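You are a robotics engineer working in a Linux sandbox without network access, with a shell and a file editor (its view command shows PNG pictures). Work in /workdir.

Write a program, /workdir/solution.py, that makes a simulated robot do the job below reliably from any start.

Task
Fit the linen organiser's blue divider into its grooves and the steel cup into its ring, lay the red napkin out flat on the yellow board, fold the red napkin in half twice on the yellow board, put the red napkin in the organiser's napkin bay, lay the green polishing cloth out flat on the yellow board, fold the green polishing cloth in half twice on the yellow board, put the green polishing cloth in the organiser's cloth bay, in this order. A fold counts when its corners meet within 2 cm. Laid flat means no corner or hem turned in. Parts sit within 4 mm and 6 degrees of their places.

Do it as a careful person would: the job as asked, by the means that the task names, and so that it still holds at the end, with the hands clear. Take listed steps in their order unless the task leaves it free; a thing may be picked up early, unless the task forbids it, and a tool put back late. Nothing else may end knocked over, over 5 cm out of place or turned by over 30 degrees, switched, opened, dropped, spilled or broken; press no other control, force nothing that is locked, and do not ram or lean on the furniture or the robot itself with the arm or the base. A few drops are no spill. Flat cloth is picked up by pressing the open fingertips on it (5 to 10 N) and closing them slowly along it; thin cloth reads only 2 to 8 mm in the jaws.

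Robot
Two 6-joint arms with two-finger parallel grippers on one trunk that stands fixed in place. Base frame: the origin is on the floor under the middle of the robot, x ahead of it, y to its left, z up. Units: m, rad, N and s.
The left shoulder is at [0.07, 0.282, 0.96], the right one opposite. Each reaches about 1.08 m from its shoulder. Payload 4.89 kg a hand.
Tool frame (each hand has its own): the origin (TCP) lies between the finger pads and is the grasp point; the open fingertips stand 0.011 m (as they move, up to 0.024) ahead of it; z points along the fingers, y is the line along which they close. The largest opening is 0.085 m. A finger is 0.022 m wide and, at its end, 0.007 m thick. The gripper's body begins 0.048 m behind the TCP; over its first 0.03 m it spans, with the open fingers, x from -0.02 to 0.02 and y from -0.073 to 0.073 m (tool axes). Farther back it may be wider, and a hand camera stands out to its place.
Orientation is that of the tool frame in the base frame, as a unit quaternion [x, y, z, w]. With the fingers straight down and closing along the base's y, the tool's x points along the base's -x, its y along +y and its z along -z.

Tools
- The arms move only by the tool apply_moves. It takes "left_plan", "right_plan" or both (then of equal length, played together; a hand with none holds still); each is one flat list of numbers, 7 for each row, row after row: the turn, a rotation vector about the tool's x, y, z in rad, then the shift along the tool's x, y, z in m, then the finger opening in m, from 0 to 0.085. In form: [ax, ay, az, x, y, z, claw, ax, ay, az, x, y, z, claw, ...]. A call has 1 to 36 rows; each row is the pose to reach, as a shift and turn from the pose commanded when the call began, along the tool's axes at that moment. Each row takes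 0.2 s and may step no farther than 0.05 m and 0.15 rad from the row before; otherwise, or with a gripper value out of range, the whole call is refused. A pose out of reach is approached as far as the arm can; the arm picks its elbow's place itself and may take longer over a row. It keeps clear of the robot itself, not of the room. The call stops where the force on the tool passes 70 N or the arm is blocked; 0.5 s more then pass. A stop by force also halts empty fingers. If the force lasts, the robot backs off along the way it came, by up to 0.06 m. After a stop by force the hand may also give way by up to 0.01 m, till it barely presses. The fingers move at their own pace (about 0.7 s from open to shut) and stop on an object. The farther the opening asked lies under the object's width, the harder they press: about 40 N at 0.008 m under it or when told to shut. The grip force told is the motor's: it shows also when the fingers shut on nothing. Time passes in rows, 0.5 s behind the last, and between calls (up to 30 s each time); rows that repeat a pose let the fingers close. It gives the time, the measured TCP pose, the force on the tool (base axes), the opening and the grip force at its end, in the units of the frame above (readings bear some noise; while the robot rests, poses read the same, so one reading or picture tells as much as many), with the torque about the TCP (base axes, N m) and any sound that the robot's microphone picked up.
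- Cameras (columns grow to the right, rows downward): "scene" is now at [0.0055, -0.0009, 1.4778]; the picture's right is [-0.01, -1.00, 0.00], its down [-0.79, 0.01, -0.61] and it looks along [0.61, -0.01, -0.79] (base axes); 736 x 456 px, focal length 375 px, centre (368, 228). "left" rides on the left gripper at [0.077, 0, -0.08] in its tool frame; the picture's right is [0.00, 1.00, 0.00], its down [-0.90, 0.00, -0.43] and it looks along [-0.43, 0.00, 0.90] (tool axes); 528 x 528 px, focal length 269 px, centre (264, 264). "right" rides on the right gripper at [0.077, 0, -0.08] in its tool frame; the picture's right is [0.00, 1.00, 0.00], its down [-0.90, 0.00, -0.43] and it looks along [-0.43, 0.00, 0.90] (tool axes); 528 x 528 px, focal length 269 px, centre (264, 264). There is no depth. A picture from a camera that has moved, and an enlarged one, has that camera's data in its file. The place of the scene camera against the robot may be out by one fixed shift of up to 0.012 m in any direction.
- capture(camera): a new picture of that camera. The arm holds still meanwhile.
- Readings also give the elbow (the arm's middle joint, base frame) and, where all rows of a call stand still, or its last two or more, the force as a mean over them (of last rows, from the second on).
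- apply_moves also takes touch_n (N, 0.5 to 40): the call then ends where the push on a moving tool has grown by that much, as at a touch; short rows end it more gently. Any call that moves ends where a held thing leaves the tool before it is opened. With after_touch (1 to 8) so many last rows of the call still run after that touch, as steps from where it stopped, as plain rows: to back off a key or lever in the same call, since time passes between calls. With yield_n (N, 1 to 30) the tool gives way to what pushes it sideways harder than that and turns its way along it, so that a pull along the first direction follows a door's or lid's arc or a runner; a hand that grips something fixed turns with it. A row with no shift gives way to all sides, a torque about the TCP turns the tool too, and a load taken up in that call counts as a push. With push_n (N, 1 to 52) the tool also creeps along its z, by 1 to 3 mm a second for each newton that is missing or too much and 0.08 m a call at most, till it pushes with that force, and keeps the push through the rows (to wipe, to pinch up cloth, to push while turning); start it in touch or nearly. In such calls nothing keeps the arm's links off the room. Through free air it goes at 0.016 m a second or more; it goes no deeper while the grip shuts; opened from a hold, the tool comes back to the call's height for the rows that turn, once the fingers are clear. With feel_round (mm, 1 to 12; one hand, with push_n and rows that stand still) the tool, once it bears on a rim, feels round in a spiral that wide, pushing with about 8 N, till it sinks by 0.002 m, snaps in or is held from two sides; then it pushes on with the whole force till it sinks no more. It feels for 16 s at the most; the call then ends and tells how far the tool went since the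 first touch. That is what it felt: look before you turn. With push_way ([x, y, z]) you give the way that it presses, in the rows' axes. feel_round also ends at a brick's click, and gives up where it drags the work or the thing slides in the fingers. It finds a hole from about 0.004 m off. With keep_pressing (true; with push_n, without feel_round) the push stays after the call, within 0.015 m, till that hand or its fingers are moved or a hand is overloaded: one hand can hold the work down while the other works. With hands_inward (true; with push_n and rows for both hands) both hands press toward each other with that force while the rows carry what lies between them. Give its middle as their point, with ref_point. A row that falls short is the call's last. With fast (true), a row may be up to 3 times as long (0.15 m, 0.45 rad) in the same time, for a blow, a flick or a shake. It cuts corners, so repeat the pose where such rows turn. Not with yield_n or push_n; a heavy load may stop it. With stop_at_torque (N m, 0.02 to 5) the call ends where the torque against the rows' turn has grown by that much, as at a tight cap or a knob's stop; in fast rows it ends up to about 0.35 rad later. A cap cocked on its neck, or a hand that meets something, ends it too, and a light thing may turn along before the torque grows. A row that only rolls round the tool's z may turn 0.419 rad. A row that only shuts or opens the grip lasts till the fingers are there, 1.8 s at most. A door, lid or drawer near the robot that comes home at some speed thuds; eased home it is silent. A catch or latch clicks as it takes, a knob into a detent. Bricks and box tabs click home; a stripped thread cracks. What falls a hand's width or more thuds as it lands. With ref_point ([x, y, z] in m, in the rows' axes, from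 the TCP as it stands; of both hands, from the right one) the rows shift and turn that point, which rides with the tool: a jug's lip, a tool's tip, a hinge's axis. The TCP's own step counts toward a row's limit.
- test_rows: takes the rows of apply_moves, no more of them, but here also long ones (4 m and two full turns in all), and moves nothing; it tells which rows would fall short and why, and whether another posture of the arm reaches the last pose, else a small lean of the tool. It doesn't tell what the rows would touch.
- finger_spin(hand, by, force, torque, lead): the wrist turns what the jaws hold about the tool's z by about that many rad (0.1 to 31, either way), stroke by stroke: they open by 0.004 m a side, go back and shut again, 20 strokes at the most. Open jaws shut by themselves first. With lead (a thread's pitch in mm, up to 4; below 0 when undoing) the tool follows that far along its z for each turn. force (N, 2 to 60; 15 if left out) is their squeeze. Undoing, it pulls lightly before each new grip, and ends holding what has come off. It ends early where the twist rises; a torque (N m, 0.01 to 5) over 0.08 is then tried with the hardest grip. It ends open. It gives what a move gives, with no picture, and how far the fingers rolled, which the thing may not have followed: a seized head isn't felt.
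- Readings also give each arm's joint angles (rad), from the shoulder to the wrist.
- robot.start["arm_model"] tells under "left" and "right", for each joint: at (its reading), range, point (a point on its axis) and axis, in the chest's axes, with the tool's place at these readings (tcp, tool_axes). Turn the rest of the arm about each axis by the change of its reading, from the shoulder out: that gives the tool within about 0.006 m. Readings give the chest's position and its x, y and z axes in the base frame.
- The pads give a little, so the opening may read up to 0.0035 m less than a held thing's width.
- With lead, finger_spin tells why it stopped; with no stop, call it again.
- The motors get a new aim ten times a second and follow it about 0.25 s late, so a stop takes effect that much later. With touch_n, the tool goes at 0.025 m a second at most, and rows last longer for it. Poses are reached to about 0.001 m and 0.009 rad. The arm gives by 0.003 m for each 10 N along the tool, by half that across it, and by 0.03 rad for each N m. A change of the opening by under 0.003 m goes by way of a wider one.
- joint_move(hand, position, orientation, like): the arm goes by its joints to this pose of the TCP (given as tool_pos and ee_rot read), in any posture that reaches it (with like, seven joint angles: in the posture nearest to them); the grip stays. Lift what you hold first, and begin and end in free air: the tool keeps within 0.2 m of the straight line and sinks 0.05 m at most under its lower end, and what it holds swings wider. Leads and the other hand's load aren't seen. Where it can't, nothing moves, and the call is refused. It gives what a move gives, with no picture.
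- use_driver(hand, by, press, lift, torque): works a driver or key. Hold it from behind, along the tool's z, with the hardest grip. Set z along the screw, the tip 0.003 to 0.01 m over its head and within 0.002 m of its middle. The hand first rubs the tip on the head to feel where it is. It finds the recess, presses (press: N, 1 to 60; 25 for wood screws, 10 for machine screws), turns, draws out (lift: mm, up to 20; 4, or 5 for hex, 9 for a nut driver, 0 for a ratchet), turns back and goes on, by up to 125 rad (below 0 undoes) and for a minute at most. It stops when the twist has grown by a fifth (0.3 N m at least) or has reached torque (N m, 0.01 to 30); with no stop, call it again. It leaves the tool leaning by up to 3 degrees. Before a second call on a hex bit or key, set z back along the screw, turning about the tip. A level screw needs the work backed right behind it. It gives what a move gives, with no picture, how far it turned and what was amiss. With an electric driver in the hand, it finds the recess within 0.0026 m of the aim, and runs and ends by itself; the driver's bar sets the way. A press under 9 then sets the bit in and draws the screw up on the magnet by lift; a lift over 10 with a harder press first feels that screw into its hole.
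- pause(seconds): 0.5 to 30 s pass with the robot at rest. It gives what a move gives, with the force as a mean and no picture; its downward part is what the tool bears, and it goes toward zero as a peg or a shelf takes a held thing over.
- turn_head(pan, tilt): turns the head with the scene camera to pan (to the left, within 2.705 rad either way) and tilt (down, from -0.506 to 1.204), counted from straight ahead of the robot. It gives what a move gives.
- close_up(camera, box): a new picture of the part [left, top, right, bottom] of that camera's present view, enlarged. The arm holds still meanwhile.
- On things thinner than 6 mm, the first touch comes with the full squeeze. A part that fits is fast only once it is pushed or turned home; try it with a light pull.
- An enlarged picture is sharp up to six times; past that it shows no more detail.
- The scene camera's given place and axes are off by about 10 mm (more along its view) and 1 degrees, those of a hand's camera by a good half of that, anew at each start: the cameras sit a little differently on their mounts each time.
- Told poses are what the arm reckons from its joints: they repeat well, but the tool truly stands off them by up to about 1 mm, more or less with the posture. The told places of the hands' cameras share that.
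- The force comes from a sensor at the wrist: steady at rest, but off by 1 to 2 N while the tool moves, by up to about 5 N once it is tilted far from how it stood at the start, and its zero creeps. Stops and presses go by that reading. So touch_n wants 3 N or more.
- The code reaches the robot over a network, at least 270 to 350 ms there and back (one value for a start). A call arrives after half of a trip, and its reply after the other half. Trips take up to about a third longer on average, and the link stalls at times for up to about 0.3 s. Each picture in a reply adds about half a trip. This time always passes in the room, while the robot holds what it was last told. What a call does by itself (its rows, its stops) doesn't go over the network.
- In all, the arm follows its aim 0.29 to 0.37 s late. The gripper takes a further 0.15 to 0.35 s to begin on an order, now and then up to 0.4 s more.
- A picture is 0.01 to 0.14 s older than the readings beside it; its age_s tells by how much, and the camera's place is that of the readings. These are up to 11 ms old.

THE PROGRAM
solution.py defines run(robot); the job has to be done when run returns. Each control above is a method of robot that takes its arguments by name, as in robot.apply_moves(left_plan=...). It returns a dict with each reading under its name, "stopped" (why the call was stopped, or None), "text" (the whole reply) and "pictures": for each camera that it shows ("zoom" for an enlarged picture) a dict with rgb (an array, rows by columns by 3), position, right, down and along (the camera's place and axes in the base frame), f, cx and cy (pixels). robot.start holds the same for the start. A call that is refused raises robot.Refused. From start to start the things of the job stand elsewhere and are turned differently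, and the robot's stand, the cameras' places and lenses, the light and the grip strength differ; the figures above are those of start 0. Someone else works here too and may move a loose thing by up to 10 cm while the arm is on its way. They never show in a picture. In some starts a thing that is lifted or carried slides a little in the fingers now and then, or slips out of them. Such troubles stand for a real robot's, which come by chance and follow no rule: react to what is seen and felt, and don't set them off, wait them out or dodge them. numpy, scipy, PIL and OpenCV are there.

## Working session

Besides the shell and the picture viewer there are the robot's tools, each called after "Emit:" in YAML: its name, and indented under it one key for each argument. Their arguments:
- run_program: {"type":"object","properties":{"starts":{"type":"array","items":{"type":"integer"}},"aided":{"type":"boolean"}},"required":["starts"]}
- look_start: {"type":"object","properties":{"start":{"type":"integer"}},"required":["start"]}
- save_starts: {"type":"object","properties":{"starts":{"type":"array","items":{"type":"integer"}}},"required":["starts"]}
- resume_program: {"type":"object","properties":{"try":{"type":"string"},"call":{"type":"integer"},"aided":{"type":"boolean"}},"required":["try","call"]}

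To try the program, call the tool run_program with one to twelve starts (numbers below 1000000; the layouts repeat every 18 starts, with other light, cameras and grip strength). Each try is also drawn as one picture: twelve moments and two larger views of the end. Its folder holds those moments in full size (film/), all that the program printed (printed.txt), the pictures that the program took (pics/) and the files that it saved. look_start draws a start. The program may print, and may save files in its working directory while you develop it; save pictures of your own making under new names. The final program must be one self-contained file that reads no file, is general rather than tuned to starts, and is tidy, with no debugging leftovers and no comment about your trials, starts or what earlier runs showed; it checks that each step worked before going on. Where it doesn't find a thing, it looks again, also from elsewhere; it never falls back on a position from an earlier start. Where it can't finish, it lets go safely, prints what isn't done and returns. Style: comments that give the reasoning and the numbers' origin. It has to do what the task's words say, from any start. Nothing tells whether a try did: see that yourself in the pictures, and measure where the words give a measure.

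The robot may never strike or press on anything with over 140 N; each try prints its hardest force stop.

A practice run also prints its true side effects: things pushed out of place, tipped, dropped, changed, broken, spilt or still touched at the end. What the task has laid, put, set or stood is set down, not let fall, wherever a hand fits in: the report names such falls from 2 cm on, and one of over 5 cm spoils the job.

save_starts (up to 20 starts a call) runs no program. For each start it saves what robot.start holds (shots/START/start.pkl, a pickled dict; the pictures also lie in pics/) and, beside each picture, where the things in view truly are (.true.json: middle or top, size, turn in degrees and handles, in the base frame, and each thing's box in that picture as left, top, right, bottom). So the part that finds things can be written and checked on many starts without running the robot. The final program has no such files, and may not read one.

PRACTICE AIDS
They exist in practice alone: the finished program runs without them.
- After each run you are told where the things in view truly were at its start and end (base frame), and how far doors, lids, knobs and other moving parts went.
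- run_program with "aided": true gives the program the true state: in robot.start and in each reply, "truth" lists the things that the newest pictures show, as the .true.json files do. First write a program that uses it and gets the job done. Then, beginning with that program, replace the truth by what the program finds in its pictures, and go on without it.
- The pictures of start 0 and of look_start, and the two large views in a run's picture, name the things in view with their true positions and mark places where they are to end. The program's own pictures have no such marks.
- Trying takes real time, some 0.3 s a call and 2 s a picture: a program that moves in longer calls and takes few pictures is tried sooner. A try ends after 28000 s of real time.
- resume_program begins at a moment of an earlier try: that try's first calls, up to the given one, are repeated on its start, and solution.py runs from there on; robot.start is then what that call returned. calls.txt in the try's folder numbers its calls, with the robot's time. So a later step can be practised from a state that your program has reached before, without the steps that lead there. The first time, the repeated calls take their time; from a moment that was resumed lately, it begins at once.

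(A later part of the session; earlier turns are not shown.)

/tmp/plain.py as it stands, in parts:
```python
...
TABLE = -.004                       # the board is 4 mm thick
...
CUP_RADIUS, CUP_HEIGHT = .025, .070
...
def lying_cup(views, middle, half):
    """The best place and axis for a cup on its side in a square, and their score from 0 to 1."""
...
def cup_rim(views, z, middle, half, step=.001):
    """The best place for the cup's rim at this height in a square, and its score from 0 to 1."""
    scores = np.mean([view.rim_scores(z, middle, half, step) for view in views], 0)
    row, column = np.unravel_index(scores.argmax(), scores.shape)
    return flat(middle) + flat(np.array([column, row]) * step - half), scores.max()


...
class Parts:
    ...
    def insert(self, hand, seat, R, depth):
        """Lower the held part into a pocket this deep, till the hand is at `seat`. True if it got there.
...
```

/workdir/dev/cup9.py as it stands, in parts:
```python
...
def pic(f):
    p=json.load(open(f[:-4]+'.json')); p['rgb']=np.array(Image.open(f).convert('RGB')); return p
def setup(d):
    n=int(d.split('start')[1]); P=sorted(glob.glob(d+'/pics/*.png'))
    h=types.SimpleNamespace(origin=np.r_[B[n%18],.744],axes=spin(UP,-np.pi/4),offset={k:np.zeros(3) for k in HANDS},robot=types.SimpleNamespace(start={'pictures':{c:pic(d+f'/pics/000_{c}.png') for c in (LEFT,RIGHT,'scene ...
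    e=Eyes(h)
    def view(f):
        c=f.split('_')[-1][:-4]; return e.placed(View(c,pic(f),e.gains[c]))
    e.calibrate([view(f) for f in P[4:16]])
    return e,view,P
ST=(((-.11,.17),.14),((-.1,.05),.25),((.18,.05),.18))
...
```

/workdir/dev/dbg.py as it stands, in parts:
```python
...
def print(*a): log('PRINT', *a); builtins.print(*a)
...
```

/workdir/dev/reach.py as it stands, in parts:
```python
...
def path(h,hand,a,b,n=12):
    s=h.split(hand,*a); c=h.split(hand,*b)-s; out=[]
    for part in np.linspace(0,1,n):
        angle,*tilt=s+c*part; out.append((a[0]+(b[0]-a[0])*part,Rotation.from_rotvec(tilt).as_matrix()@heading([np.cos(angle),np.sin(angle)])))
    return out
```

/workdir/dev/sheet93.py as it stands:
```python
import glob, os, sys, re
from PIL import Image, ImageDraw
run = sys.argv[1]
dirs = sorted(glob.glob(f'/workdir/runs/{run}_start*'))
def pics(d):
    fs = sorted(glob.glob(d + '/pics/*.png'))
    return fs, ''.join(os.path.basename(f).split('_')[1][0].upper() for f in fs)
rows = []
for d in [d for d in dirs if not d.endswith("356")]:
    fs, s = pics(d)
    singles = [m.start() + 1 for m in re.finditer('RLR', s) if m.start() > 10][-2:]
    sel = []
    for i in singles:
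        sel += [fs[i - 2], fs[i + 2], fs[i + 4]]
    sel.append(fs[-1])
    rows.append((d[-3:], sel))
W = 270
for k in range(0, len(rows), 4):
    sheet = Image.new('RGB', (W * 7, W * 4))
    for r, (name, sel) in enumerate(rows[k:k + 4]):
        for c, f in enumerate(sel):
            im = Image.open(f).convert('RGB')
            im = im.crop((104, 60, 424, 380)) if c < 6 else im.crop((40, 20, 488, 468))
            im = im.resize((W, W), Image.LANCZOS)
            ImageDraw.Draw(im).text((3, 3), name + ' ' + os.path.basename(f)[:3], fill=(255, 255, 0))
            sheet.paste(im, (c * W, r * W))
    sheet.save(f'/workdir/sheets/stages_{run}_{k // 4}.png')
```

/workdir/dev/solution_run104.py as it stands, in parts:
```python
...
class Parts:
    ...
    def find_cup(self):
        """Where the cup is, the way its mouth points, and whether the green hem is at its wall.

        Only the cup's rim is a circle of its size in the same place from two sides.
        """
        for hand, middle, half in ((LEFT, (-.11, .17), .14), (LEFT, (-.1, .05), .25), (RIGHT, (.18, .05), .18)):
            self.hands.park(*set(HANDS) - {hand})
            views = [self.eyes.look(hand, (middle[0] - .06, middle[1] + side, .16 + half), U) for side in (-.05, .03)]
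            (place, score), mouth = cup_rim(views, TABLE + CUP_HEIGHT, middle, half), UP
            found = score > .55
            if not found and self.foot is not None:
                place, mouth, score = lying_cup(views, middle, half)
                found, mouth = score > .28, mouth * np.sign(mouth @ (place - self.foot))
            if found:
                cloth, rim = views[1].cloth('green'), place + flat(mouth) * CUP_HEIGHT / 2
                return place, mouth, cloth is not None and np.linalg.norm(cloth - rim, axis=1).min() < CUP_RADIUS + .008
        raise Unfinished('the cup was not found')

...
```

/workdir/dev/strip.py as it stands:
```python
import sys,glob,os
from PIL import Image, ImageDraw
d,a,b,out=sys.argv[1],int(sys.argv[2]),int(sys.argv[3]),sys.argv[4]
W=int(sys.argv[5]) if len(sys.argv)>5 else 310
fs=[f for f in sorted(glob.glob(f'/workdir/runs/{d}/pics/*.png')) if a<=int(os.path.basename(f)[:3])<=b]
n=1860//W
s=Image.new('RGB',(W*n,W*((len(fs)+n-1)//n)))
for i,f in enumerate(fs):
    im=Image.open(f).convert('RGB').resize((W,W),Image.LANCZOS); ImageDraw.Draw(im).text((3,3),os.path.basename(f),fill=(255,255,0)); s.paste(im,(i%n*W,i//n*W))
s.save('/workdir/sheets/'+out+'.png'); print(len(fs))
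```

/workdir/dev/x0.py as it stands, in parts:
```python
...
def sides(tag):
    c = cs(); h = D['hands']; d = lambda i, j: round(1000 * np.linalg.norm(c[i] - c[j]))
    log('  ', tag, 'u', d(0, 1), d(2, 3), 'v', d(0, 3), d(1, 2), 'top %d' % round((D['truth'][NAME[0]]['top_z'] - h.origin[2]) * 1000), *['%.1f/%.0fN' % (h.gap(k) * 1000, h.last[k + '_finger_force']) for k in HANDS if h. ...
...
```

```bash
cd /workdir; cat > dev/cup10.py <<'E'
import sys; sys.path.insert(0,'/workdir/dev')
from cup9 import *
np.set_printoptions(precision=3,suppress=True)
def one(d):
    e,view,P=setup(d); out=[]
    L=[p for p in P[16:] if p.endswith('left.png') and int(os.path.basename(p)[:3])<200]
    for a,b in zip(L,L[1:]):
        if int(os.path.basename(b)[:3])-int(os.path.basename(a)[:3])!=2: continue
        vs=[view(a),view(b)]
        pa=(np.array(pic(a)['position'])-e.hands.origin)@e.hands.axes
        for k,(m,half) in enumerate(ST[:2]):
            if np.linalg.norm(pa-[m[0]-.06,m[1]-.05,.16+half])<.02:
                r=cup_rim(vs,TABLE+CUP_HEIGHT,m,half); l=lying_cup(vs,m,half)
                out.append(f'{d[-3:]} {os.path.basename(a)[:3]} st{k} rim {r[0][:2]} {r[1]:.2f} lying {l[0][:2]} {l[2]:.3f}')
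    return out
if __name__=='__main__':
    ds=[d for d in sorted(glob.glob('/workdir/runs/10[34]_start*')) if not d.endswith('356')]
    with Pool(min(8,os.cpu_count())) as p:
        for o in p.imap(one,ds):
            print('\n'.join(o),flush=True)
E
time OMP_NUM_THREADS=1 timeout 70 python3 dev/cup10.py
```

```text
327 093 st0 rim [-0.144  0.191] 0.74 lying [-0.138  0.19 ] 0.152
327 119 st0 rim [-0.07   0.038] 0.84 lying [-0.054  0.034] 0.128
328 090 st0 rim [-0.128  0.193] 0.74 lying [-0.122  0.19 ] 0.180
328 116 st0 rim [-0.07   0.039] 0.80 lying [-0.15   0.038] 0.137
329 088 st0 rim [-0.097  0.246] 0.85 lying [-0.13   0.222] 0.153
330 086 st0 rim [-0.118  0.196] 0.78 lying [-0.11  0.19] 0.174
331 088 st0 rim [-0.119  0.194] 0.76 lying [-0.11  0.19] 0.179
331 114 st0 rim [-0.068  0.04 ] 0.82 lying [-0.05   0.034] 0.133
331 136 st0 rim [-0.233  0.143] 0.38 lying [-0.194  0.162] 0.121
331 140 st1 rim [-0.058 -0.038] 0.74 lying [-0.054 -0.032] 0.194
332 088 st0 rim [-0.142  0.187] 0.73 lying [-0.138  0.202] 0.137
332 114 st0 rim [-0.067  0.04 ] 0.84 lying [-0.194  0.058] 0.136
333 085 st0 rim [-0.149  0.209] 0.70 lying [-0.142  0.206] 0.182
333 111 st0 rim [-0.071  0.04 ] 0.85 lying [-0.054  0.03 ] 0.124
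334 089 st0 rim [-0.12   0.204] 0.74 lying [-0.126  0.218] 0.184
334 115 st0 rim [-0.071  0.039] 0.83 lying [-0.054  0.034] 0.131
335 089 st0 rim [-0.13   0.209] 0.75 lying [-0.142  0.034] 0.191
335 115 st0 rim [-0.07   0.039] 0.82 lying [-0.054  0.038] 0.133
336 088 st0 rim [-0.101  0.255] 0.81 lying [-0.034  0.274] 0.142
336 114 st0 rim [-0.07   0.041] 0.81 lying [-0.102  0.218] 0.125
337 086 st0 rim [-0.128  0.193] 0.78 lying [-0.122  0.19 ] 0.186
338 088 st0 rim [-0.161  0.255] 0.72 lying [-0.162  0.27 ] 0.154
338 114 st0 rim [-0.07   0.041] 0.84 lying [-0.178  0.186] 0.133
340 088 st0 rim [-0.132  0.191] 0.76 lying [-0.126  0.206] 0.176
340 114 st0 rim [-0.07   0.038] 0.84 lying [-0.086  0.194] 0.124
341 085 st0 rim [-0.116  0.201] 0.80 lying [-0.106  0.194] 0.164
341 111 st0 rim [-0.07  0.04] 0.85 lying [-0.05  0.03] 0.120
341 127 st0 rim [-0.225  0.181] 0.38 lying [-0.194  0.226] 0.103
341 131 st1 rim [-0.017  0.016] 0.81 lying [0.114 0.172] 0.256
342 087 st0 rim [-0.135  0.204] 0.75 lying [-0.134  0.218] 0.126
342 113 st0 rim [-0.069  0.039] 0.83 lying [-0.05  0.03] 0.127
343 086 st0 rim [-0.125  0.192] 0.81 lying [-0.118  0.19 ] 0.178
343 112 st0 rim [-0.07   0.039] 0.83 lying [-0.054  0.034] 0.123
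345 087 st0 rim [-0.144  0.191] 0.73 lying [-0.138  0.194] 0.147
345 113 st0 rim [-0.068  0.041] 0.84 lying [-0.05   0.038] 0.125
346 088 st0 rim [-0.128  0.193] 0.78 lying [-0.122  0.19 ] 0.188
346 114 st0 rim [-0.067  0.04 ] 0.85 lying [-0.186  0.218] 0.149
347 092 st0 rim [-0.097  0.246] 0.84 lying [-0.13   0.222] 0.151
349 089 st0 rim [-0.119  0.193] 0.79 lying [-0.114  0.206] 0.185
349 115 st0 rim [-0.071  0.04 ] 0.82 lying [-0.054  0.038] 0.123
349 131 st0 rim [-0.236  0.117] 0.36 lying [-0.182  0.222] 0.126
349 136 st1 rim [-0.073 -0.011] 0.74 lying [0.134 0.164] 0.203
350 086 st0 rim [-0.142  0.188] 0.75 lying [-0.146  0.206] 0.149
350 112 st0 rim [-0.069  0.04 ] 0.85 lying [-0.054  0.042] 0.130
351 087 st0 rim [-0.149  0.208] 0.74 lying [-0.142  0.202] 0.189
351 113 st0 rim [-0.07   0.038] 0.83 lying [-0.182  0.07 ] 0.137
353 088 st0 rim [-0.13   0.209] 0.80 lying [-0.142  0.034] 0.195
353 114 st0 rim [-0.068  0.039] 0.83 lying [-0.05   0.042] 0.126
real	0m44.041s
user	1m20.661s
sys	0m4.577s
```

View /workdir/sheets/c347.png

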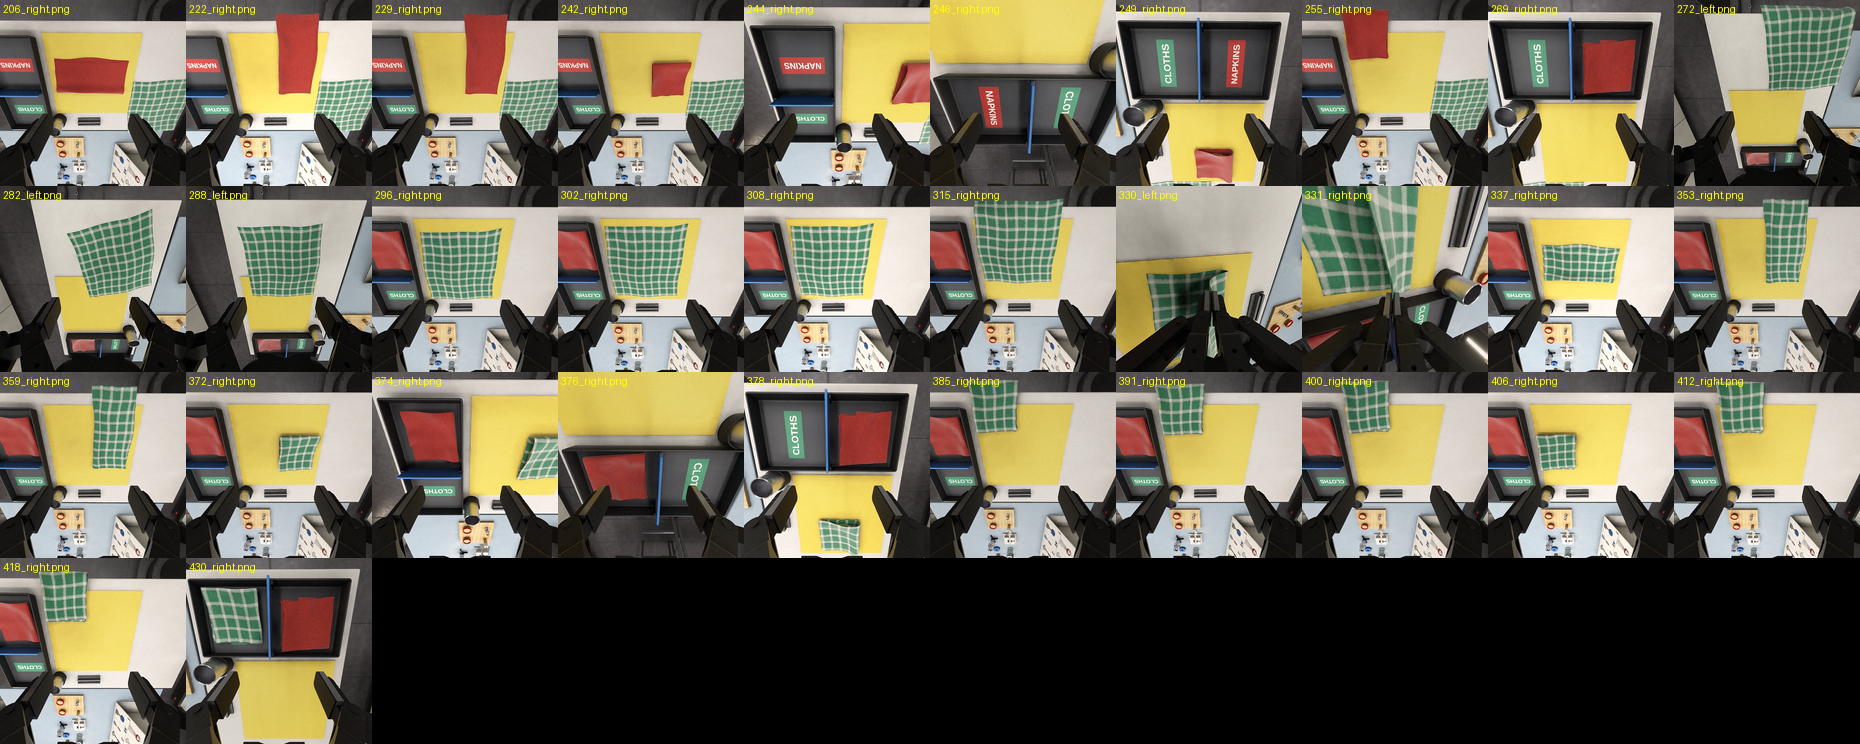

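```bash
cd /workdir/dev; python3 - <<'E'
p='src/e_parts.py'; s=open(p).read()
a='''        Only the cup's rim is a circle of its size in the same place from two sides.
        """
'''
b='''        Only the cup's rim is a circle of its size in the same place from two sides. Steel mirrors what
        is round it, so a lying cup's outline may be faint: it counts if the near and the far look agree
        on its place within three steps of their search.
        """
        lying = []
'''
assert s.count(a)==1; s=s.replace(a,b)
a='''                found, mouth = score > .28, mouth * np.sign(mouth @ (place - self.foot))
'''
b='''                lying.append(place)
                agreed = len(lying) == 2 and np.linalg.norm(place - lying[0]) < .012
                found, mouth = score > (.2 if agreed else .28), mouth * np.sign(mouth @ (place - self.foot))
'''
assert s.count(a)==1; s=s.replace(a,b); open(p,'w').write(s)
E
./mk.sh; cd ..; diff solution.py dev/solution_run104.py; awk 'length>120' solution.py | wc -l; python3 -c "import ast;ast.parse(open('solution.py').read());print('ok')"; ls runs | grep -E "start(35[7-9]|3[67][0-9])$"
```

```text
ok
836,838c836
<         Only the cup's rim is a circle of its size in the same place from two sides. Steel mirrors what
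<         is round it, so a lying cup's outline may be faint: it counts if the near and the far look agree
<         on its place within three steps of their search.
---
>         Only the cup's rim is a circle of its size in the same place from two sides.
840d837
<         lying = []
848,850c845
<                 lying.append(place)
<                 agreed = len(lying) == 2 and np.linalg.norm(place - lying[0]) < .012
<                 found, mouth = score > (.2 if agreed else .28), mouth * np.sign(mouth @ (place - self.foot))
---
>                 found, mouth = score > .28, mouth * np.sign(mouth @ (place - self.foot))
0
ok
```

Emit:
run_program:
  starts: [356,357,358,359,362,366,368,370,371,372,373,374]

```text
start 356: the program ran to its end; ended at 947 s after 358 calls; force stops 0; side effects: none; picture: runs/105_start356/film.png
truly, at the start (base frame, m): divider middle [0.866, 0.052, 0.773], turned -47.0 degrees; straw cup middle [0.788, 0.214, 0.775], turned -17.0 degrees; red napkin middle [0.467, 0.05, 0.738], its own corners [[0.296, 0.069, 0.71], [0.47, -0.106, 0.698], [0.638, 0.038, 0.747], [0.473, 0.224, 0.74]], 98% lying open; yellow board top [0.721, -0.081, 0.744], turned -45.0 degrees; organiser's napkin bay top [0.87, -0.3, 0.745], turned -45.0 degrees; green polishing cloth middle [0.609, 0.184, 0.741], its own corners [[0.419, 0.199, 0.738], [0.585, 0.0, 0.746], [0.789, 0.166, 0.741], [0.623, 0.366, 0.741]], 100% lying open; organiser's cloth bay top [0.993, -0.177, 0.745], turned -45.0 degrees; linen organiser middle [0.91, -0.217, 0.757], turned -45.0 degrees
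truly, at the end (base frame, m): divider middle [0.932, -0.24, 0.772], turned -45.0 degrees; straw cup middle [0.952, -0.055, 0.78], turned -27.0 degrees; red napkin middle [0.862, -0.297, 0.749], its own corners [[0.95, -0.3, 0.747], [0.947, -0.307, 0.748], [0.941, -0.301, 0.75], [0.94, -0.296, 0.746]], 28% lying open; yellow board top [0.721, -0.081, 0.744], turned -45.0 degrees; organiser's napkin bay top [0.87, -0.301, 0.745], turned -45.0 degrees; green polishing cloth middle [1.0, -0.181, 0.75], its own corners [[0.993, -0.089, 0.748], [0.998, -0.094, 0.749], [0.989, -0.099, 0.751], [0.995, -0.096, 0.746]], 27% lying open; organiser's cloth bay top [0.993, -0.178, 0.745], turned -45.0 degrees; linen organiser middle [0.911, -0.219, 0.757], turned -45.0 degrees

start 357: the program ran to its end; ended at 934 s after 353 calls; force stops 0; side effects: none; picture: runs/105_start357/film.png
truly, at the start (base frame, m): divider middle [0.795, 0.131, 0.773], turned -45.0 degrees; straw cup middle [0.694, 0.227, 0.775], turned 135.0 degrees; red napkin middle [0.384, 0.131, 0.737], its own corners [[0.214, 0.138, 0.705], [0.395, -0.032, 0.708], [0.556, 0.133, 0.741], [0.382, 0.298, 0.719]], 96% lying open; yellow board top [0.651, -0.01, 0.744], turned -45.0 degrees; organiser's napkin bay top [0.799, -0.229, 0.745], turned -45.0 degrees; green polishing cloth middle [0.533, 0.282, 0.739], its own corners [[0.35, 0.28, 0.715], [0.519, 0.098, 0.742], [0.713, 0.275, 0.741], [0.541, 0.46, 0.722]], 100% lying open; organiser's cloth bay top [0.922, -0.106, 0.745], turned -45.0 degrees; divider rest middle [0.795, 0.131, 0.75], turned -45.0 degrees
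truly, at the end (base frame, m): divider middle [0.861, -0.169, 0.772], turned -45.0 degrees; straw cup middle [0.88, 0.016, 0.78], turned 141.0 degrees; red napkin middle [0.79, -0.227, 0.748], its own corners [[0.881, -0.23, 0.747], [0.874, -0.229, 0.748], [0.867, -0.224, 0.75], [0.87, -0.225, 0.746]], 28% lying open; yellow board top [0.651, -0.01, 0.744], turned -45.0 degrees; organiser's napkin bay top [0.799, -0.229, 0.745], turned -45.0 degrees; green polishing cloth middle [0.935, -0.107, 0.753], its own corners [[0.933, -0.017, 0.748], [0.938, -0.021, 0.749], [0.928, -0.024, 0.75], [0.932, -0.028, 0.746]], 27% lying open; organiser's cloth bay top [0.922, -0.106, 0.745], turned -45.0 degrees; linen organiser middle [0.84, -0.147, 0.757], turned -45.0 degrees

start 358: the program ran to its end; ended at 897 s after 358 calls; force stops 0; side effects: none; picture: runs/105_start358/film.png
truly, at the start (base frame, m): divider middle [0.761, 0.025, 0.773], turned -43.0 degrees; straw cup middle [0.657, 0.113, 0.775], turned 131.0 degrees; red napkin middle [0.361, 0.035, 0.739], its own corners [[0.179, 0.032, 0.733], [0.358, -0.141, 0.731], [0.534, 0.035, 0.741], [0.358, 0.208, 0.73]], 100% lying open; yellow board top [0.615, -0.116, 0.744], turned -45.0 degrees; organiser's napkin bay top [0.764, -0.335, 0.745], turned -45.0 degrees; green polishing cloth middle [0.511, 0.171, 0.741], its own corners [[0.32, 0.162, 0.739], [0.511, -0.013, 0.747], [0.692, 0.177, 0.741], [0.503, 0.351, 0.73]], 100% lying open; organiser's cloth bay top [0.887, -0.212, 0.745], turned -45.0 degrees; measure leaflet middle [0.849, 0.423, 0.873], turned 45.0 degrees; linen organiser middle [0.804, -0.253, 0.757], turned -45.0 degrees; divider rest middle [0.761, 0.025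, 0.75], turned -43.0 degrees
truly, at the end (base frame, m): divider middle [0.826, -0.275, 0.772], turned -45.0 degrees; straw cup middle [0.845, -0.09, 0.78], turned 107.0 degrees; red napkin middle [0.76, -0.33, 0.75], its own corners [[0.85, -0.333, 0.746], [0.845, -0.338, 0.747], [0.838, -0.335, 0.752], [0.814, -0.345, 0.745]], 27% lying open; yellow board top [0.615, -0.116, 0.744], turned -45.0 degrees; organiser's napkin bay top [0.763, -0.336, 0.745], turned -45.0 degrees; green polishing cloth middle [0.897, -0.221, 0.75], its own corners [[0.897, -0.13, 0.748], [0.901, -0.133, 0.75], [0.894, -0.137, 0.75], [0.896, -0.138, 0.746]], 27% lying open; organiser's cloth bay top [0.886, -0.213, 0.745], turned -45.0 degrees; linen organiser middle [0.804, -0.254, 0.757], turned -45.0 degrees

start 359: the program ran to its end; ended at 873 s after 336 calls; force stops 0; side effects: none; picture: runs/105_start359/film.png
truly, at the start (base frame, m): divider middle [0.798, 0.194, 0.773], turned -47.0 degrees; straw cup middle [0.711, 0.286, 0.775], turned 142.0 degrees; red napkin middle [0.392, 0.211, 0.739], its own corners [[0.22, 0.205, 0.712], [0.387, 0.042, 0.718], [0.565, 0.206, 0.741], [0.395, 0.385, 0.732]], 100% lying open; yellow board top [0.651, 0.061, 0.744], turned -45.0 degrees; organiser's napkin bay top [0.799, -0.158, 0.745], turned -45.0 degrees; green polishing cloth middle [0.551, 0.351, 0.741], its own corners [[0.361, 0.326, 0.742], [0.567, 0.167, 0.747], [0.73, 0.373, 0.741], [0.532, 0.524, 0.717]], 100% lying open; organiser's cloth bay top [0.922, -0.035, 0.745], turned -45.0 degrees; linen organiser middle [0.84, -0.076, 0.757], turned -45.0 degrees
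truly, at the end (base frame, m): divider middle [0.861, -0.097, 0.772], turned -45.0 degrees; straw cup middle [0.881, 0.087, 0.78], turned 132.0 degrees; red napkin middle [0.791, -0.156, 0.748], its own corners [[0.88, -0.161, 0.746], [0.876, -0.162, 0.747], [0.87, -0.156, 0.75], [0.871, -0.154, 0.746]], 28% lying open; yellow board top [0.651, 0.061, 0.744], turned -45.0 degrees; organiser's napkin bay top [0.799, -0.158, 0.745], turned -45.0 degrees; green polishing cloth middle [0.93, -0.041, 0.749], its own corners [[0.928, 0.051, 0.748], [0.934, 0.048, 0.75], [0.928, 0.044, 0.751], [0.93, 0.042, 0.746]], 27% lying open; organiser's cloth bay top [0.922, -0.035, 0.745], turned -45.0 degrees; linen organiser middle [0.84, -0.076, 0.757], turned -45.0 degrees

start 362: the program ran to its end; ended at 932 s after 356 calls; force stops 0; side effects: none; picture: runs/105_start362/film.png
truly, at the start (base frame, m): divider middle [0.832, 0.082, 0.773], turned -40.0 degrees; straw cup middle [0.745, 0.177, 0.775], turned 142.0 degrees; red napkin middle [0.439, 0.084, 0.739], its own corners [[0.259, 0.099, 0.727], [0.435, -0.075, 0.702], [0.61, 0.069, 0.748], [0.449, 0.258, 0.741]], 100% lying open; yellow board top [0.686, -0.045, 0.744], turned -45.0 degrees; organiser's napkin bay top [0.834, -0.264, 0.745], turned -45.0 degrees; green polishing cloth middle [0.578, 0.249, 0.739], its own corners [[0.409, 0.26, 0.698], [0.542, 0.069, 0.741], [0.756, 0.22, 0.741], [0.603, 0.429, 0.732]], 100% lying open; organiser's cloth bay top [0.957, -0.141, 0.745], turned -45.0 degrees; linen organiser middle [0.875, -0.182, 0.757], turned -45.0 degrees; measure leaflet middle [0.92, 0.494, 0.873], turned 45.0 degrees; divider rest middle [0.832, 0.082,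 0.75], turned -40.0 degrees
truly, at the end (base frame, m): divider middle [0.896, -0.203, 0.772], turned -45.0 degrees; straw cup middle [0.916, -0.018, 0.78], turned 131.0 degrees; red napkin middle [0.825, -0.261, 0.748], its own corners [[0.915, -0.263, 0.746], [0.91, -0.267, 0.747], [0.903, -0.259, 0.75], [0.904, -0.256, 0.746]], 29% lying open; yellow board top [0.686, -0.045, 0.744], turned -45.0 degrees; organiser's napkin bay top [0.834, -0.264, 0.745], turned -45.0 degrees; green polishing cloth middle [0.964, -0.143, 0.749], its own corners [[0.969, -0.052, 0.747], [0.969, -0.056, 0.749], [0.962, -0.058, 0.75], [0.971, -0.061, 0.746]], 29% lying open; organiser's cloth bay top [0.957, -0.141, 0.745], turned -45.0 degrees; linen organiser middle [0.875, -0.182, 0.757], turned -45.0 degrees

start 366: the program ran to its end; ended at 849 s after 332 calls; force stops 0; side effects: none; picture: runs/105_start366/film.png
truly, at the start (base frame, m): divider middle [0.799, 0.198, 0.773], turned -44.0 degrees; straw cup middle [0.707, 0.283, 0.775], turned 127.0 degrees; red napkin middle [0.408, 0.184, 0.739], its own corners [[0.239, 0.186, 0.706], [0.419, 0.014, 0.717], [0.58, 0.193, 0.748], [0.394, 0.358, 0.74]], 100% lying open; yellow board top [0.651, 0.061, 0.744], turned -45.0 degrees; organiser's napkin bay top [0.799, -0.158, 0.745], turned -45.0 degrees; green polishing cloth middle [0.553, 0.373, 0.739], its own corners [[0.373, 0.362, 0.711], [0.542, 0.189, 0.743], [0.733, 0.37, 0.741], [0.561, 0.546, 0.715]], 99% lying open; organiser's cloth bay top [0.922, -0.035, 0.745], turned -45.0 degrees; linen organiser middle [0.84, -0.076, 0.757], turned -45.0 degrees; measure leaflet middle [0.885, 0.6, 0.873], turned 45.0 degrees; divider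 rest middle [0.799, 0.198, 0.75], turned -44.0 degrees
truly, at the end (base frame, m): divider middle [0.861, -0.097, 0.772], turned -45.0 degrees; straw cup middle [0.881, 0.088, 0.78], turned 118.0 degrees; red napkin middle [0.788, -0.153, 0.749], its own corners [[0.874, -0.153, 0.747], [0.871, -0.158, 0.748], [0.87, -0.149, 0.756], [0.866, -0.147, 0.746]], 28% lying open; yellow board top [0.651, 0.061, 0.744], turned -45.0 degrees; organiser's napkin bay top [0.799, -0.158, 0.745], turned -45.0 degrees; green polishing cloth middle [0.934, -0.036, 0.75], its own corners [[0.93, 0.056, 0.748], [0.933, 0.051, 0.749], [0.924, 0.046, 0.751], [0.928, 0.049, 0.746]], 28% lying open; organiser's cloth bay top [0.922, -0.035, 0.745], turned -45.0 degrees; linen organiser middle [0.84, -0.076, 0.757], turned -45.0 degrees

start 368: the program ran to its end; ended at 964 s after 385 calls; force stops 0; side effects: none; picture: runs/105_start368/film.png
truly, at the start (base frame, m): divider middle [0.911, 0.092, 0.773], turned -51.0 degrees; straw cup middle [0.788, 0.189, 0.775], turned 136.0 degrees; red napkin middle [0.517, 0.116, 0.74], its own corners [[0.341, 0.119, 0.717], [0.5, -0.06, 0.739], [0.69, 0.106, 0.741], [0.527, 0.288, 0.729]], 100% lying open; yellow board top [0.757, -0.045, 0.744], turned -45.0 degrees; organiser's napkin bay top [0.905, -0.264, 0.745], turned -45.0 degrees; green polishing cloth middle [0.656, 0.266, 0.739], its own corners [[0.473, 0.259, 0.716], [0.647, 0.082, 0.742], [0.837, 0.263, 0.741], [0.666, 0.436, 0.71]], 100% lying open; organiser's cloth bay top [1.028, -0.141, 0.745], turned -45.0 degrees; linen organiser middle [0.946, -0.182, 0.757], turned -45.0 degrees; divider rest middle [0.911, 0.092, 0.75], turned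 -51.0 degrees
truly, at the end (base frame, m): divider middle [0.967, -0.203, 0.772], turned -45.0 degrees; straw cup middle [0.985, -0.017, 0.78], turned 129.0 degrees; red napkin middle [0.892, -0.26, 0.752], its own corners [[0.978, -0.265, 0.747], [0.972, -0.27, 0.748], [0.962, -0.258, 0.757], [0.968, -0.263, 0.746]], 26% lying open; yellow board top [0.757, -0.045, 0.744], turned -45.0 degrees; organiser's napkin bay top [0.905, -0.264, 0.745], turned -45.0 degrees; green polishing cloth middle [1.035, -0.151, 0.75], its own corners [[1.029, -0.059, 0.746], [1.04, -0.063, 0.748], [1.034, -0.067, 0.751], [1.041, -0.071, 0.746]], 28% lying open; organiser's cloth bay top [1.028, -0.14, 0.745], turned -45.0 degrees; linen organiser middle [0.946, -0.181, 0.757], turned -45.0 degrees

start 370: the program ran to its end; ended at 949 s after 353 calls; force stops 0; side effects: none; picture: runs/105_start370/film.png
truly, at the start (base frame, m): divider middle [0.873, 0.197, 0.773], turned -35.0 degrees; straw cup middle [0.781, 0.291, 0.775], turned 131.0 degrees; red napkin middle [0.486, 0.181, 0.74], its own corners [[0.324, 0.174, 0.699], [0.504, 0.006, 0.732], [0.657, 0.204, 0.747], [0.459, 0.354, 0.74]], 100% lying open; yellow board top [0.721, 0.061, 0.744], turned -45.0 degrees; organiser's napkin bay top [0.87, -0.158, 0.745], turned -45.0 degrees; green polishing cloth middle [0.616, 0.353, 0.74], its own corners [[0.426, 0.345, 0.734], [0.615, 0.169, 0.746], [0.797, 0.359, 0.741], [0.61, 0.532, 0.724]], 100% lying open; organiser's cloth bay top [0.993, -0.035, 0.745], turned -45.0 degrees; measure leaflet middle [0.956, 0.6, 0.873], turned 45.0 degrees; divider rest middle [0.873, 0.197, 0.75], turned -35.0 degrees
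truly, at the end (base frame, m): divider middle [0.933, -0.099, 0.772], turned -45.0 degrees; straw cup middle [0.952, 0.086, 0.78], turned 129.0 degrees; red napkin middle [0.861, -0.155, 0.749], its own corners [[0.95, -0.154, 0.747], [0.945, -0.156, 0.748], [0.938, -0.152, 0.751], [0.941, -0.149, 0.746]], 28% lying open; yellow board top [0.721, 0.061, 0.744], turned -45.0 degrees; organiser's napkin bay top [0.871, -0.16, 0.745], turned -45.0 degrees; green polishing cloth middle [1.002, -0.051, 0.75], its own corners [[1.001, 0.038, 0.747], [1.007, 0.034, 0.748], [0.999, 0.034, 0.75], [1.006, 0.032, 0.746]], 28% lying open; organiser's cloth bay top [0.994, -0.037, 0.745], turned -45.0 degrees; linen organiser middle [0.912, -0.077, 0.757], turned -45.0 degrees

start 371: the program ran to its end; ended at 893 s after 351 calls; force stops 0; side effects: none; picture: runs/105_start371/film.png
truly, at the start (base frame, m): divider middle [0.793, -0.017, 0.773], turned -44.0 degrees; straw cup middle [0.706, 0.089, 0.775], turned 134.0 degrees; red napkin middle [0.441, -0.019, 0.741], its own corners [[0.259, -0.011, 0.741], [0.426, -0.196, 0.739], [0.615, -0.029, 0.745], [0.447, 0.156, 0.741]], 100% lying open; yellow board top [0.651, -0.151, 0.744], turned -45.0 degrees; organiser's napkin bay top [0.799, -0.371, 0.745], turned -45.0 degrees; green polishing cloth middle [0.555, 0.155, 0.74], its own corners [[0.375, 0.159, 0.711], [0.534, -0.028, 0.742], [0.734, 0.139, 0.741], [0.565, 0.329, 0.718]], 100% lying open; organiser's cloth bay top [0.922, -0.247, 0.745], turned -45.0 degrees; measure leaflet middle [0.885, 0.388, 0.873], turned 45.0 degrees; linen organiser middle [0.84, -0.288, 0.757], turned -45.0 degrees; divider rest middle [0.793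, -0.017, 0.75], turned -44.0 degrees
truly, at the end (base frame, m): divider middle [0.861, -0.309, 0.772], turned -45.0 degrees; straw cup middle [0.882, -0.124, 0.78], turned 122.0 degrees; red napkin middle [0.789, -0.364, 0.748], its own corners [[0.878, -0.368, 0.746], [0.874, -0.371, 0.748], [0.869, -0.364, 0.749], [0.867, -0.364, 0.746]], 29% lying open; yellow board top [0.651, -0.151, 0.744], turned -45.0 degrees; organiser's napkin bay top [0.799, -0.371, 0.745], turned -45.0 degrees; green polishing cloth middle [0.93, -0.256, 0.75], its own corners [[0.929, -0.166, 0.748], [0.933, -0.167, 0.749], [0.927, -0.171, 0.75], [0.931, -0.174, 0.746]], 28% lying open; organiser's cloth bay top [0.922, -0.248, 0.745], turned -45.0 degrees; linen organiser middle [0.84, -0.288, 0.757], turned -45.0 degrees

start 372: the program ran to its end; ended at 1201 s after 463 calls; force stops 0; side effects: none; picture: runs/105_start372/film.png
truly, at the start (base frame, m): divider middle [0.795, 0.131, 0.773], turned -45.0 degrees; straw cup middle [0.759, 0.242, 0.775], turned -103.0 degrees; red napkin middle [0.402, 0.125, 0.739], its own corners [[0.22, 0.147, 0.735], [0.391, -0.031, 0.699], [0.573, 0.101, 0.748], [0.421, 0.298, 0.741]], 100% lying open; yellow board top [0.651, -0.01, 0.744], turned -45.0 degrees; organiser's napkin bay top [0.799, -0.229, 0.745], turned -45.0 degrees; green polishing cloth middle [0.574, 0.277, 0.741], its own corners [[0.384, 0.278, 0.742], [0.566, 0.093, 0.749], [0.756, 0.274, 0.741], [0.573, 0.459, 0.736]], 100% lying open; organiser's cloth bay top [0.922, -0.106, 0.745], turned -45.0 degrees; divider rest middle [0.795, 0.131, 0.75], turned -45.0 degrees; linen organiser middle [0.84, -0.147, 0.757], turned -45.0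 degrees
truly, at the end (base frame, m): divider middle [0.859, -0.17, 0.772], turned -45.0 degrees; straw cup middle [0.88, 0.016, 0.78], turned -102.0 degrees; red napkin middle [0.789, -0.226, 0.749], its own corners [[0.877, -0.228, 0.747], [0.874, -0.236, 0.748], [0.866, -0.231, 0.752], [0.867, -0.225, 0.746]], 28% lying open; yellow board top [0.651, -0.01, 0.744], turned -45.0 degrees; organiser's napkin bay top [0.798, -0.231, 0.745], turned -45.0 degrees; green polishing cloth middle [0.932, -0.113, 0.749], its own corners [[0.928, -0.021, 0.748], [0.935, -0.025, 0.75], [0.927, -0.031, 0.75], [0.928, -0.028, 0.746]], 28% lying open; organiser's cloth bay top [0.921, -0.108, 0.745], turned -45.0 degrees; linen organiser middle [0.838, -0.149, 0.757], turned -45.0 degrees

start 373: the program ran to its end; ended at 910 s after 359 calls; force stops 0; side effects: none; picture: runs/105_start373/film.png
truly, at the start (base frame, m): divider middle [0.826, 0.169, 0.773], turned -39.0 degrees; straw cup middle [0.732, 0.253, 0.775], turned 137.0 degrees; red napkin middle [0.433, 0.167, 0.739], its own corners [[0.251, 0.179, 0.734], [0.425, 0.002, 0.71], [0.605, 0.154, 0.746], [0.443, 0.341, 0.738]], 100% lying open; yellow board top [0.686, 0.025, 0.744], turned -45.0 degrees; organiser's napkin bay top [0.834, -0.194, 0.745], turned -45.0 degrees; green polishing cloth middle [0.593, 0.34, 0.739], its own corners [[0.408, 0.34, 0.721], [0.581, 0.156, 0.742], [0.774, 0.335, 0.741], [0.595, 0.504, 0.705]], 100% lying open; organiser's cloth bay top [0.957, -0.071, 0.745], turned -45.0 degrees; divider rest middle [0.826, 0.169, 0.75], turned -39.0 degrees; measure leaflet middle [0.92, 0.565, 0.873], turned 45.0 degrees; linen organiser middle [0.875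, -0.111, 0.757], turned -45.0 degrees
truly, at the end (base frame, m): divider middle [0.898, -0.134, 0.772], turned -45.0 degrees; straw cup middle [0.916, 0.052, 0.78], turned 142.0 degrees; red napkin middle [0.826, -0.19, 0.748], its own corners [[0.916, -0.192, 0.746], [0.911, -0.193, 0.747], [0.902, -0.188, 0.751], [0.904, -0.184, 0.746]], 28% lying open; yellow board top [0.686, 0.025, 0.744], turned -45.0 degrees; organiser's napkin bay top [0.835, -0.195, 0.745], turned -45.0 degrees; green polishing cloth middle [0.967, -0.078, 0.75], its own corners [[0.964, 0.011, 0.748], [0.968, 0.009, 0.749], [0.962, 0.007, 0.75], [0.964, 0.005, 0.746]], 28% lying open; organiser's cloth bay top [0.958, -0.071, 0.745], turned -45.0 degrees; linen organiser middle [0.876, -0.112, 0.757], turned -45.0 degrees

start 374: the program ran to its end; ended at 1199 s after 482 calls; force stops 0; side effects: none; picture: runs/105_start374/film.png
truly, at the start (base frame, m): divider middle [0.866, 0.052, 0.773], turned -47.0 degrees; straw cup middle [0.788, 0.214, 0.775], turned -17.0 degrees; red napkin middle [0.467, 0.05, 0.738], its own corners [[0.296, 0.069, 0.71], [0.47, -0.106, 0.698], [0.638, 0.038, 0.747], [0.473, 0.224, 0.74]], 98% lying open; yellow board top [0.721, -0.081, 0.744], turned -45.0 degrees; organiser's napkin bay top [0.87, -0.3, 0.745], turned -45.0 degrees; green polishing cloth middle [0.609, 0.184, 0.741], its own corners [[0.419, 0.199, 0.738], [0.585, 0.0, 0.746], [0.789, 0.166, 0.741], [0.623, 0.366, 0.741]], 100% lying open; organiser's cloth bay top [0.993, -0.177, 0.745], turned -45.0 degrees; divider rest middle [0.866, 0.052, 0.75], turned -47.0 degrees
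truly, at the end (base frame, m): divider middle [0.933, -0.237, 0.772], turned -45.0 degrees; straw cup middle [0.954, -0.053, 0.78], turned 19.0 degrees; red napkin middle [0.862, -0.292, 0.748], its own corners [[0.95, -0.298, 0.747], [0.947, -0.296, 0.748], [0.94, -0.289, 0.749], [0.941, -0.291, 0.746]], 28% lying open; yellow board top [0.721, -0.081, 0.744], turned -45.0 degrees; organiser's napkin bay top [0.871, -0.298, 0.745], turned -45.0 degrees; green polishing cloth middle [0.998, -0.182, 0.749], its own corners [[0.995, -0.09, 0.747], [1.002, -0.097, 0.749], [0.993, -0.1, 0.75], [1.0, -0.096, 0.746]], 27% lying open; organiser's cloth bay top [0.994, -0.176, 0.745], turned -45.0 degrees; linen organiser middle [0.912, -0.216, 0.757], turned -45.0 degrees
```

```bash
cd /workdir; python3 - <<'E'
import numpy as np, itertools
C={356:([[0.95,-0.3,0.747],[0.947,-0.307,0.748],[0.941,-0.301,0.75],[0.94,-0.296,0.746]],[[0.993,-0.089,0.748],[0.998,-0.094,0.749],[0.989,-0.099,0.751],[0.995,-0.096,0.746]]),
357:([[0.881,-0.23,0.747],[0.874,-0.229,0.748],[0.867,-0.224,0.75],[0.87,-0.225,0.746]],[[0.933,-0.017,0.748],[0.938,-0.021,0.749],[0.928,-0.024,0.75],[0.932,-0.028,0.746]]),
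358:([[0.85,-0.333,0.746],[0.845,-0.338,0.747],[0.838,-0.335,0.752],[0.814,-0.345,0.745]],[[0.897,-0.13,0.748],[0.901,-0.133,0.75],[0.894,-0.137,0.75],[0.896,-0.138,0.746]]),
359:([[0.88,-0.161,0.746],[0.876,-0.162,0.747],[0.87,-0.156,0.75],[0.871,-0.154,0.746]],[[0.928,0.051,0.748],[0.934,0.048,0.75],[0.928,0.044,0.751],[0.93,0.042,0.746]]),
362:([[0.915,-0.263,0.746],[0.91,-0.267,0.747],[0.903,-0.259,0.75],[0.904,-0.256,0.746]],[[0.969,-0.052,0.747],[0.969,-0.056,0.749],[0.962,-0.058,0.75],[0.971,-0.061,0.746]]),
366:([[0.874,-0.153,0.747],[0.871,-0.158,0.748],[0.87,-0.149,0.756],[0.866,-0.147,0.746]],[[0.93,0.056,0.748],[0.933,0.051,0.749],[0.924,0.046,0.751],[0.928,0.049,0.746]]),
368:([[0.978,-0.265,0.747],[0.972,-0.27,0.748],[0.962,-0.258,0.757],[0.968,-0.263,0.746]],[[1.029,-0.059,0.746],[1.04,-0.063,0.748],[1.034,-0.067,0.751],[1.041,-0.071,0.746]]),
370:([[0.95,-0.154,0.747],[0.945,-0.156,0.748],[0.938,-0.152,0.751],[0.941,-0.149,0.746]],[[1.001,0.038,0.747],[1.007,0.034,0.748],[0.999,0.034,0.75],[1.006,0.032,0.746]]),
371:([[0.878,-0.368,0.746],[0.874,-0.371,0.748],[0.869,-0.364,0.749],[0.867,-0.364,0.746]],[[0.929,-0.166,0.748],[0.933,-0.167,0.749],[0.927,-0.171,0.75],[0.931,-0.174,0.746]]),
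372:([[0.877,-0.228,0.747],[0.874,-0.236,0.748],[0.866,-0.231,0.752],[0.867,-0.225,0.746]],[[0.928,-0.021,0.748],[0.935,-0.025,0.75],[0.927,-0.031,0.75],[0.928,-0.028,0.746]]),
373:([[0.916,-0.192,0.746],[0.911,-0.193,0.747],[0.902,-0.188,0.751],[0.904,-0.184,0.746]],[[0.964,0.011,0.748],[0.968,0.009,0.749],[0.962,0.007,0.75],[0.964,0.005,0.746]]),
374:([[0.95,-0.298,0.747],[0.947,-0.296,0.748],[0.94,-0.289,0.749],[0.941,-0.291,0.746]],[[0.995,-0.09,0.747],[1.002,-0.097,0.749],[0.993,-0.1,0.75],[1.0,-0.096,0.746]])}
for k,v in C.items():
    print(k,[(round(1000*max(np.linalg.norm(np.subtract(a,b)) for a,b in itertools.combinations(c,2)),1),round(1000*max(np.linalg.norm(np.subtract(a,b)[:2]) for a,b in itertools.combinations(c,2)),1)) for c in v])
E
for d in runs/105_start*; do echo "$d: $(tail -2 $d/printed.txt | tr '\n' ' ') $(ls $d/pics/*.png | sed 's/.*_//' | cut -c1 | tr -d '\n' | tr a-z A-Z)"; done
sed -i 's/^for d in \[d for d in dirs if not d.endswith("356")\]:/for d in dirs:/' dev/sheet93.py; timeout 40 python3 dev/sheet93.py 105 & 
timeout 40 python3 dev/strip.py 105_start372 60 290 c372 155 & timeout 40 python3 dev/strip.py 105_start374 60 300 c374 155 & timeout 40 python3 dev/strip.py 105_start358 170 270 c358 310 & timeout 40 python3 dev/strip.py 105_start356 80 170 c356 186; wait
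```

```text
356 [(np.float64(13.2), np.float64(13.0)), (np.float64(11.2), np.float64(10.8))]
357 [(np.float64(15.5), np.float64(15.2)), (np.float64(11.2), np.float64(11.0))]
358 [(np.float64(38.0), np.float64(37.9)), (np.float64(8.3), np.float64(8.1))]
359 [(np.float64(11.9), np.float64(11.4)), (np.float64(9.4), np.float64(9.2))]
362 [(np.float64(13.3), np.float64(13.0)), (np.float64(10.3), np.float64(9.5))]
366 [(np.float64(12.2), np.float64(12.1)), (np.float64(12.0), np.float64(11.7))]
368 [(np.float64(20.1), np.float64(17.5)), (np.float64(17.0), np.float64(17.0))]
370 [(np.float64(12.8), np.float64(12.2)), (np.float64(8.3), np.float64(8.0))]
371 [(np.float64(11.7), np.float64(11.7)), (np.float64(8.5), np.float64(8.2))]
372 [(np.float64(13.2), np.float64(13.0)), (np.float64(10.2), np.float64(10.0))]
373 [(np.float64(15.4), np.float64(14.6)), (np.float64(6.4), np.float64(6.3))]
374 [(np.float64(13.6), np.float64(13.5)), (np.float64(10.6), np.float64(10.2))]
runs/105_start356:  LRSSRRRRRRLLLLLLLRRRLLLLLRRRRRRRRLLLLRRRLRRRRRRRRRLLLRRRLRRRRRRRRRRR
runs/105_start357:  LRSSRRRRRRLLLLLLLRRRLLLLLRRRLLRRRLLLLRRRLRRRRRRRRRLLLRRRLRRRRRRRRRR
runs/105_start358:  LRSSRRRRRRLLLLLLLRRRLLLLLRRRRRRRRLLLLRRRLRRRRRRRRRLLLLRRRLRRRRRRRRRR
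runs/105_start359:  LRSSRRRRRRLLLLLLLLLLLLRRRLLRRRLLLLRRRLRRRRRRRRRLLLLLRRRLRRRRRRRRRR
runs/105_start362:  LRSSRRRRRRLLLLLLLRRRLLLLLRRRRRRRRLLLLLRRRLRRRRRRRRRLLLRRRLRRRRRRRRRRR
runs/105_start366:  LRSSRRRRRRLLLLLLLLLLLLRRRLLRRRLLLLRRRLRRRRRRRRRLLLRRRLRRRRRRRRRR
runs/105_start368:  LRSSRRRRRRLLLLLLLLLLLLLLLRRRRRRRRLLLLRRRLRRRRRRRRRRLLLLRRRRLRRRRRRRRRR
runs/105_start370:  LRSSRRRRRRLLLLLLLLLLLLLLLRRRLLRRRLLLLRRRLRRRRRRRRRLLLRRRLRRRRRRRRRR
runs/105_start371:  LRSSRRRRRRLLLLLLLRRRLLLLLRRRRRRRRLLLLRRRLRRRRRRRRRLLLLRRRRLRRRRRRRRRR
runs/105_start372:  LRSSRRRRRRLLLLLLLRRRRRLRRRLLLLLRRRLLLRRRLLLRRRLLRRRLLLLRRRLRRRRRRRRRLLLLRRRLRRRRRRRRRR
runs/105_start373:  LRSSRRRRRRLLLLLLLLLLLLLLLRRRLLRRRLLLLRRRLRRRRRRRRRLLLRRRLRRRRRRRRRRR
runs/105_start374:  LRSSRRRRRRLLLLLLLRRRLLLLLRRRRLLRRRRLLLLLLLLRRRRLLRRRRRRRRLLLLRRRLRRRRRRRRRLLLRRRLRRRRRRRRRRR
17
14
35
41
```

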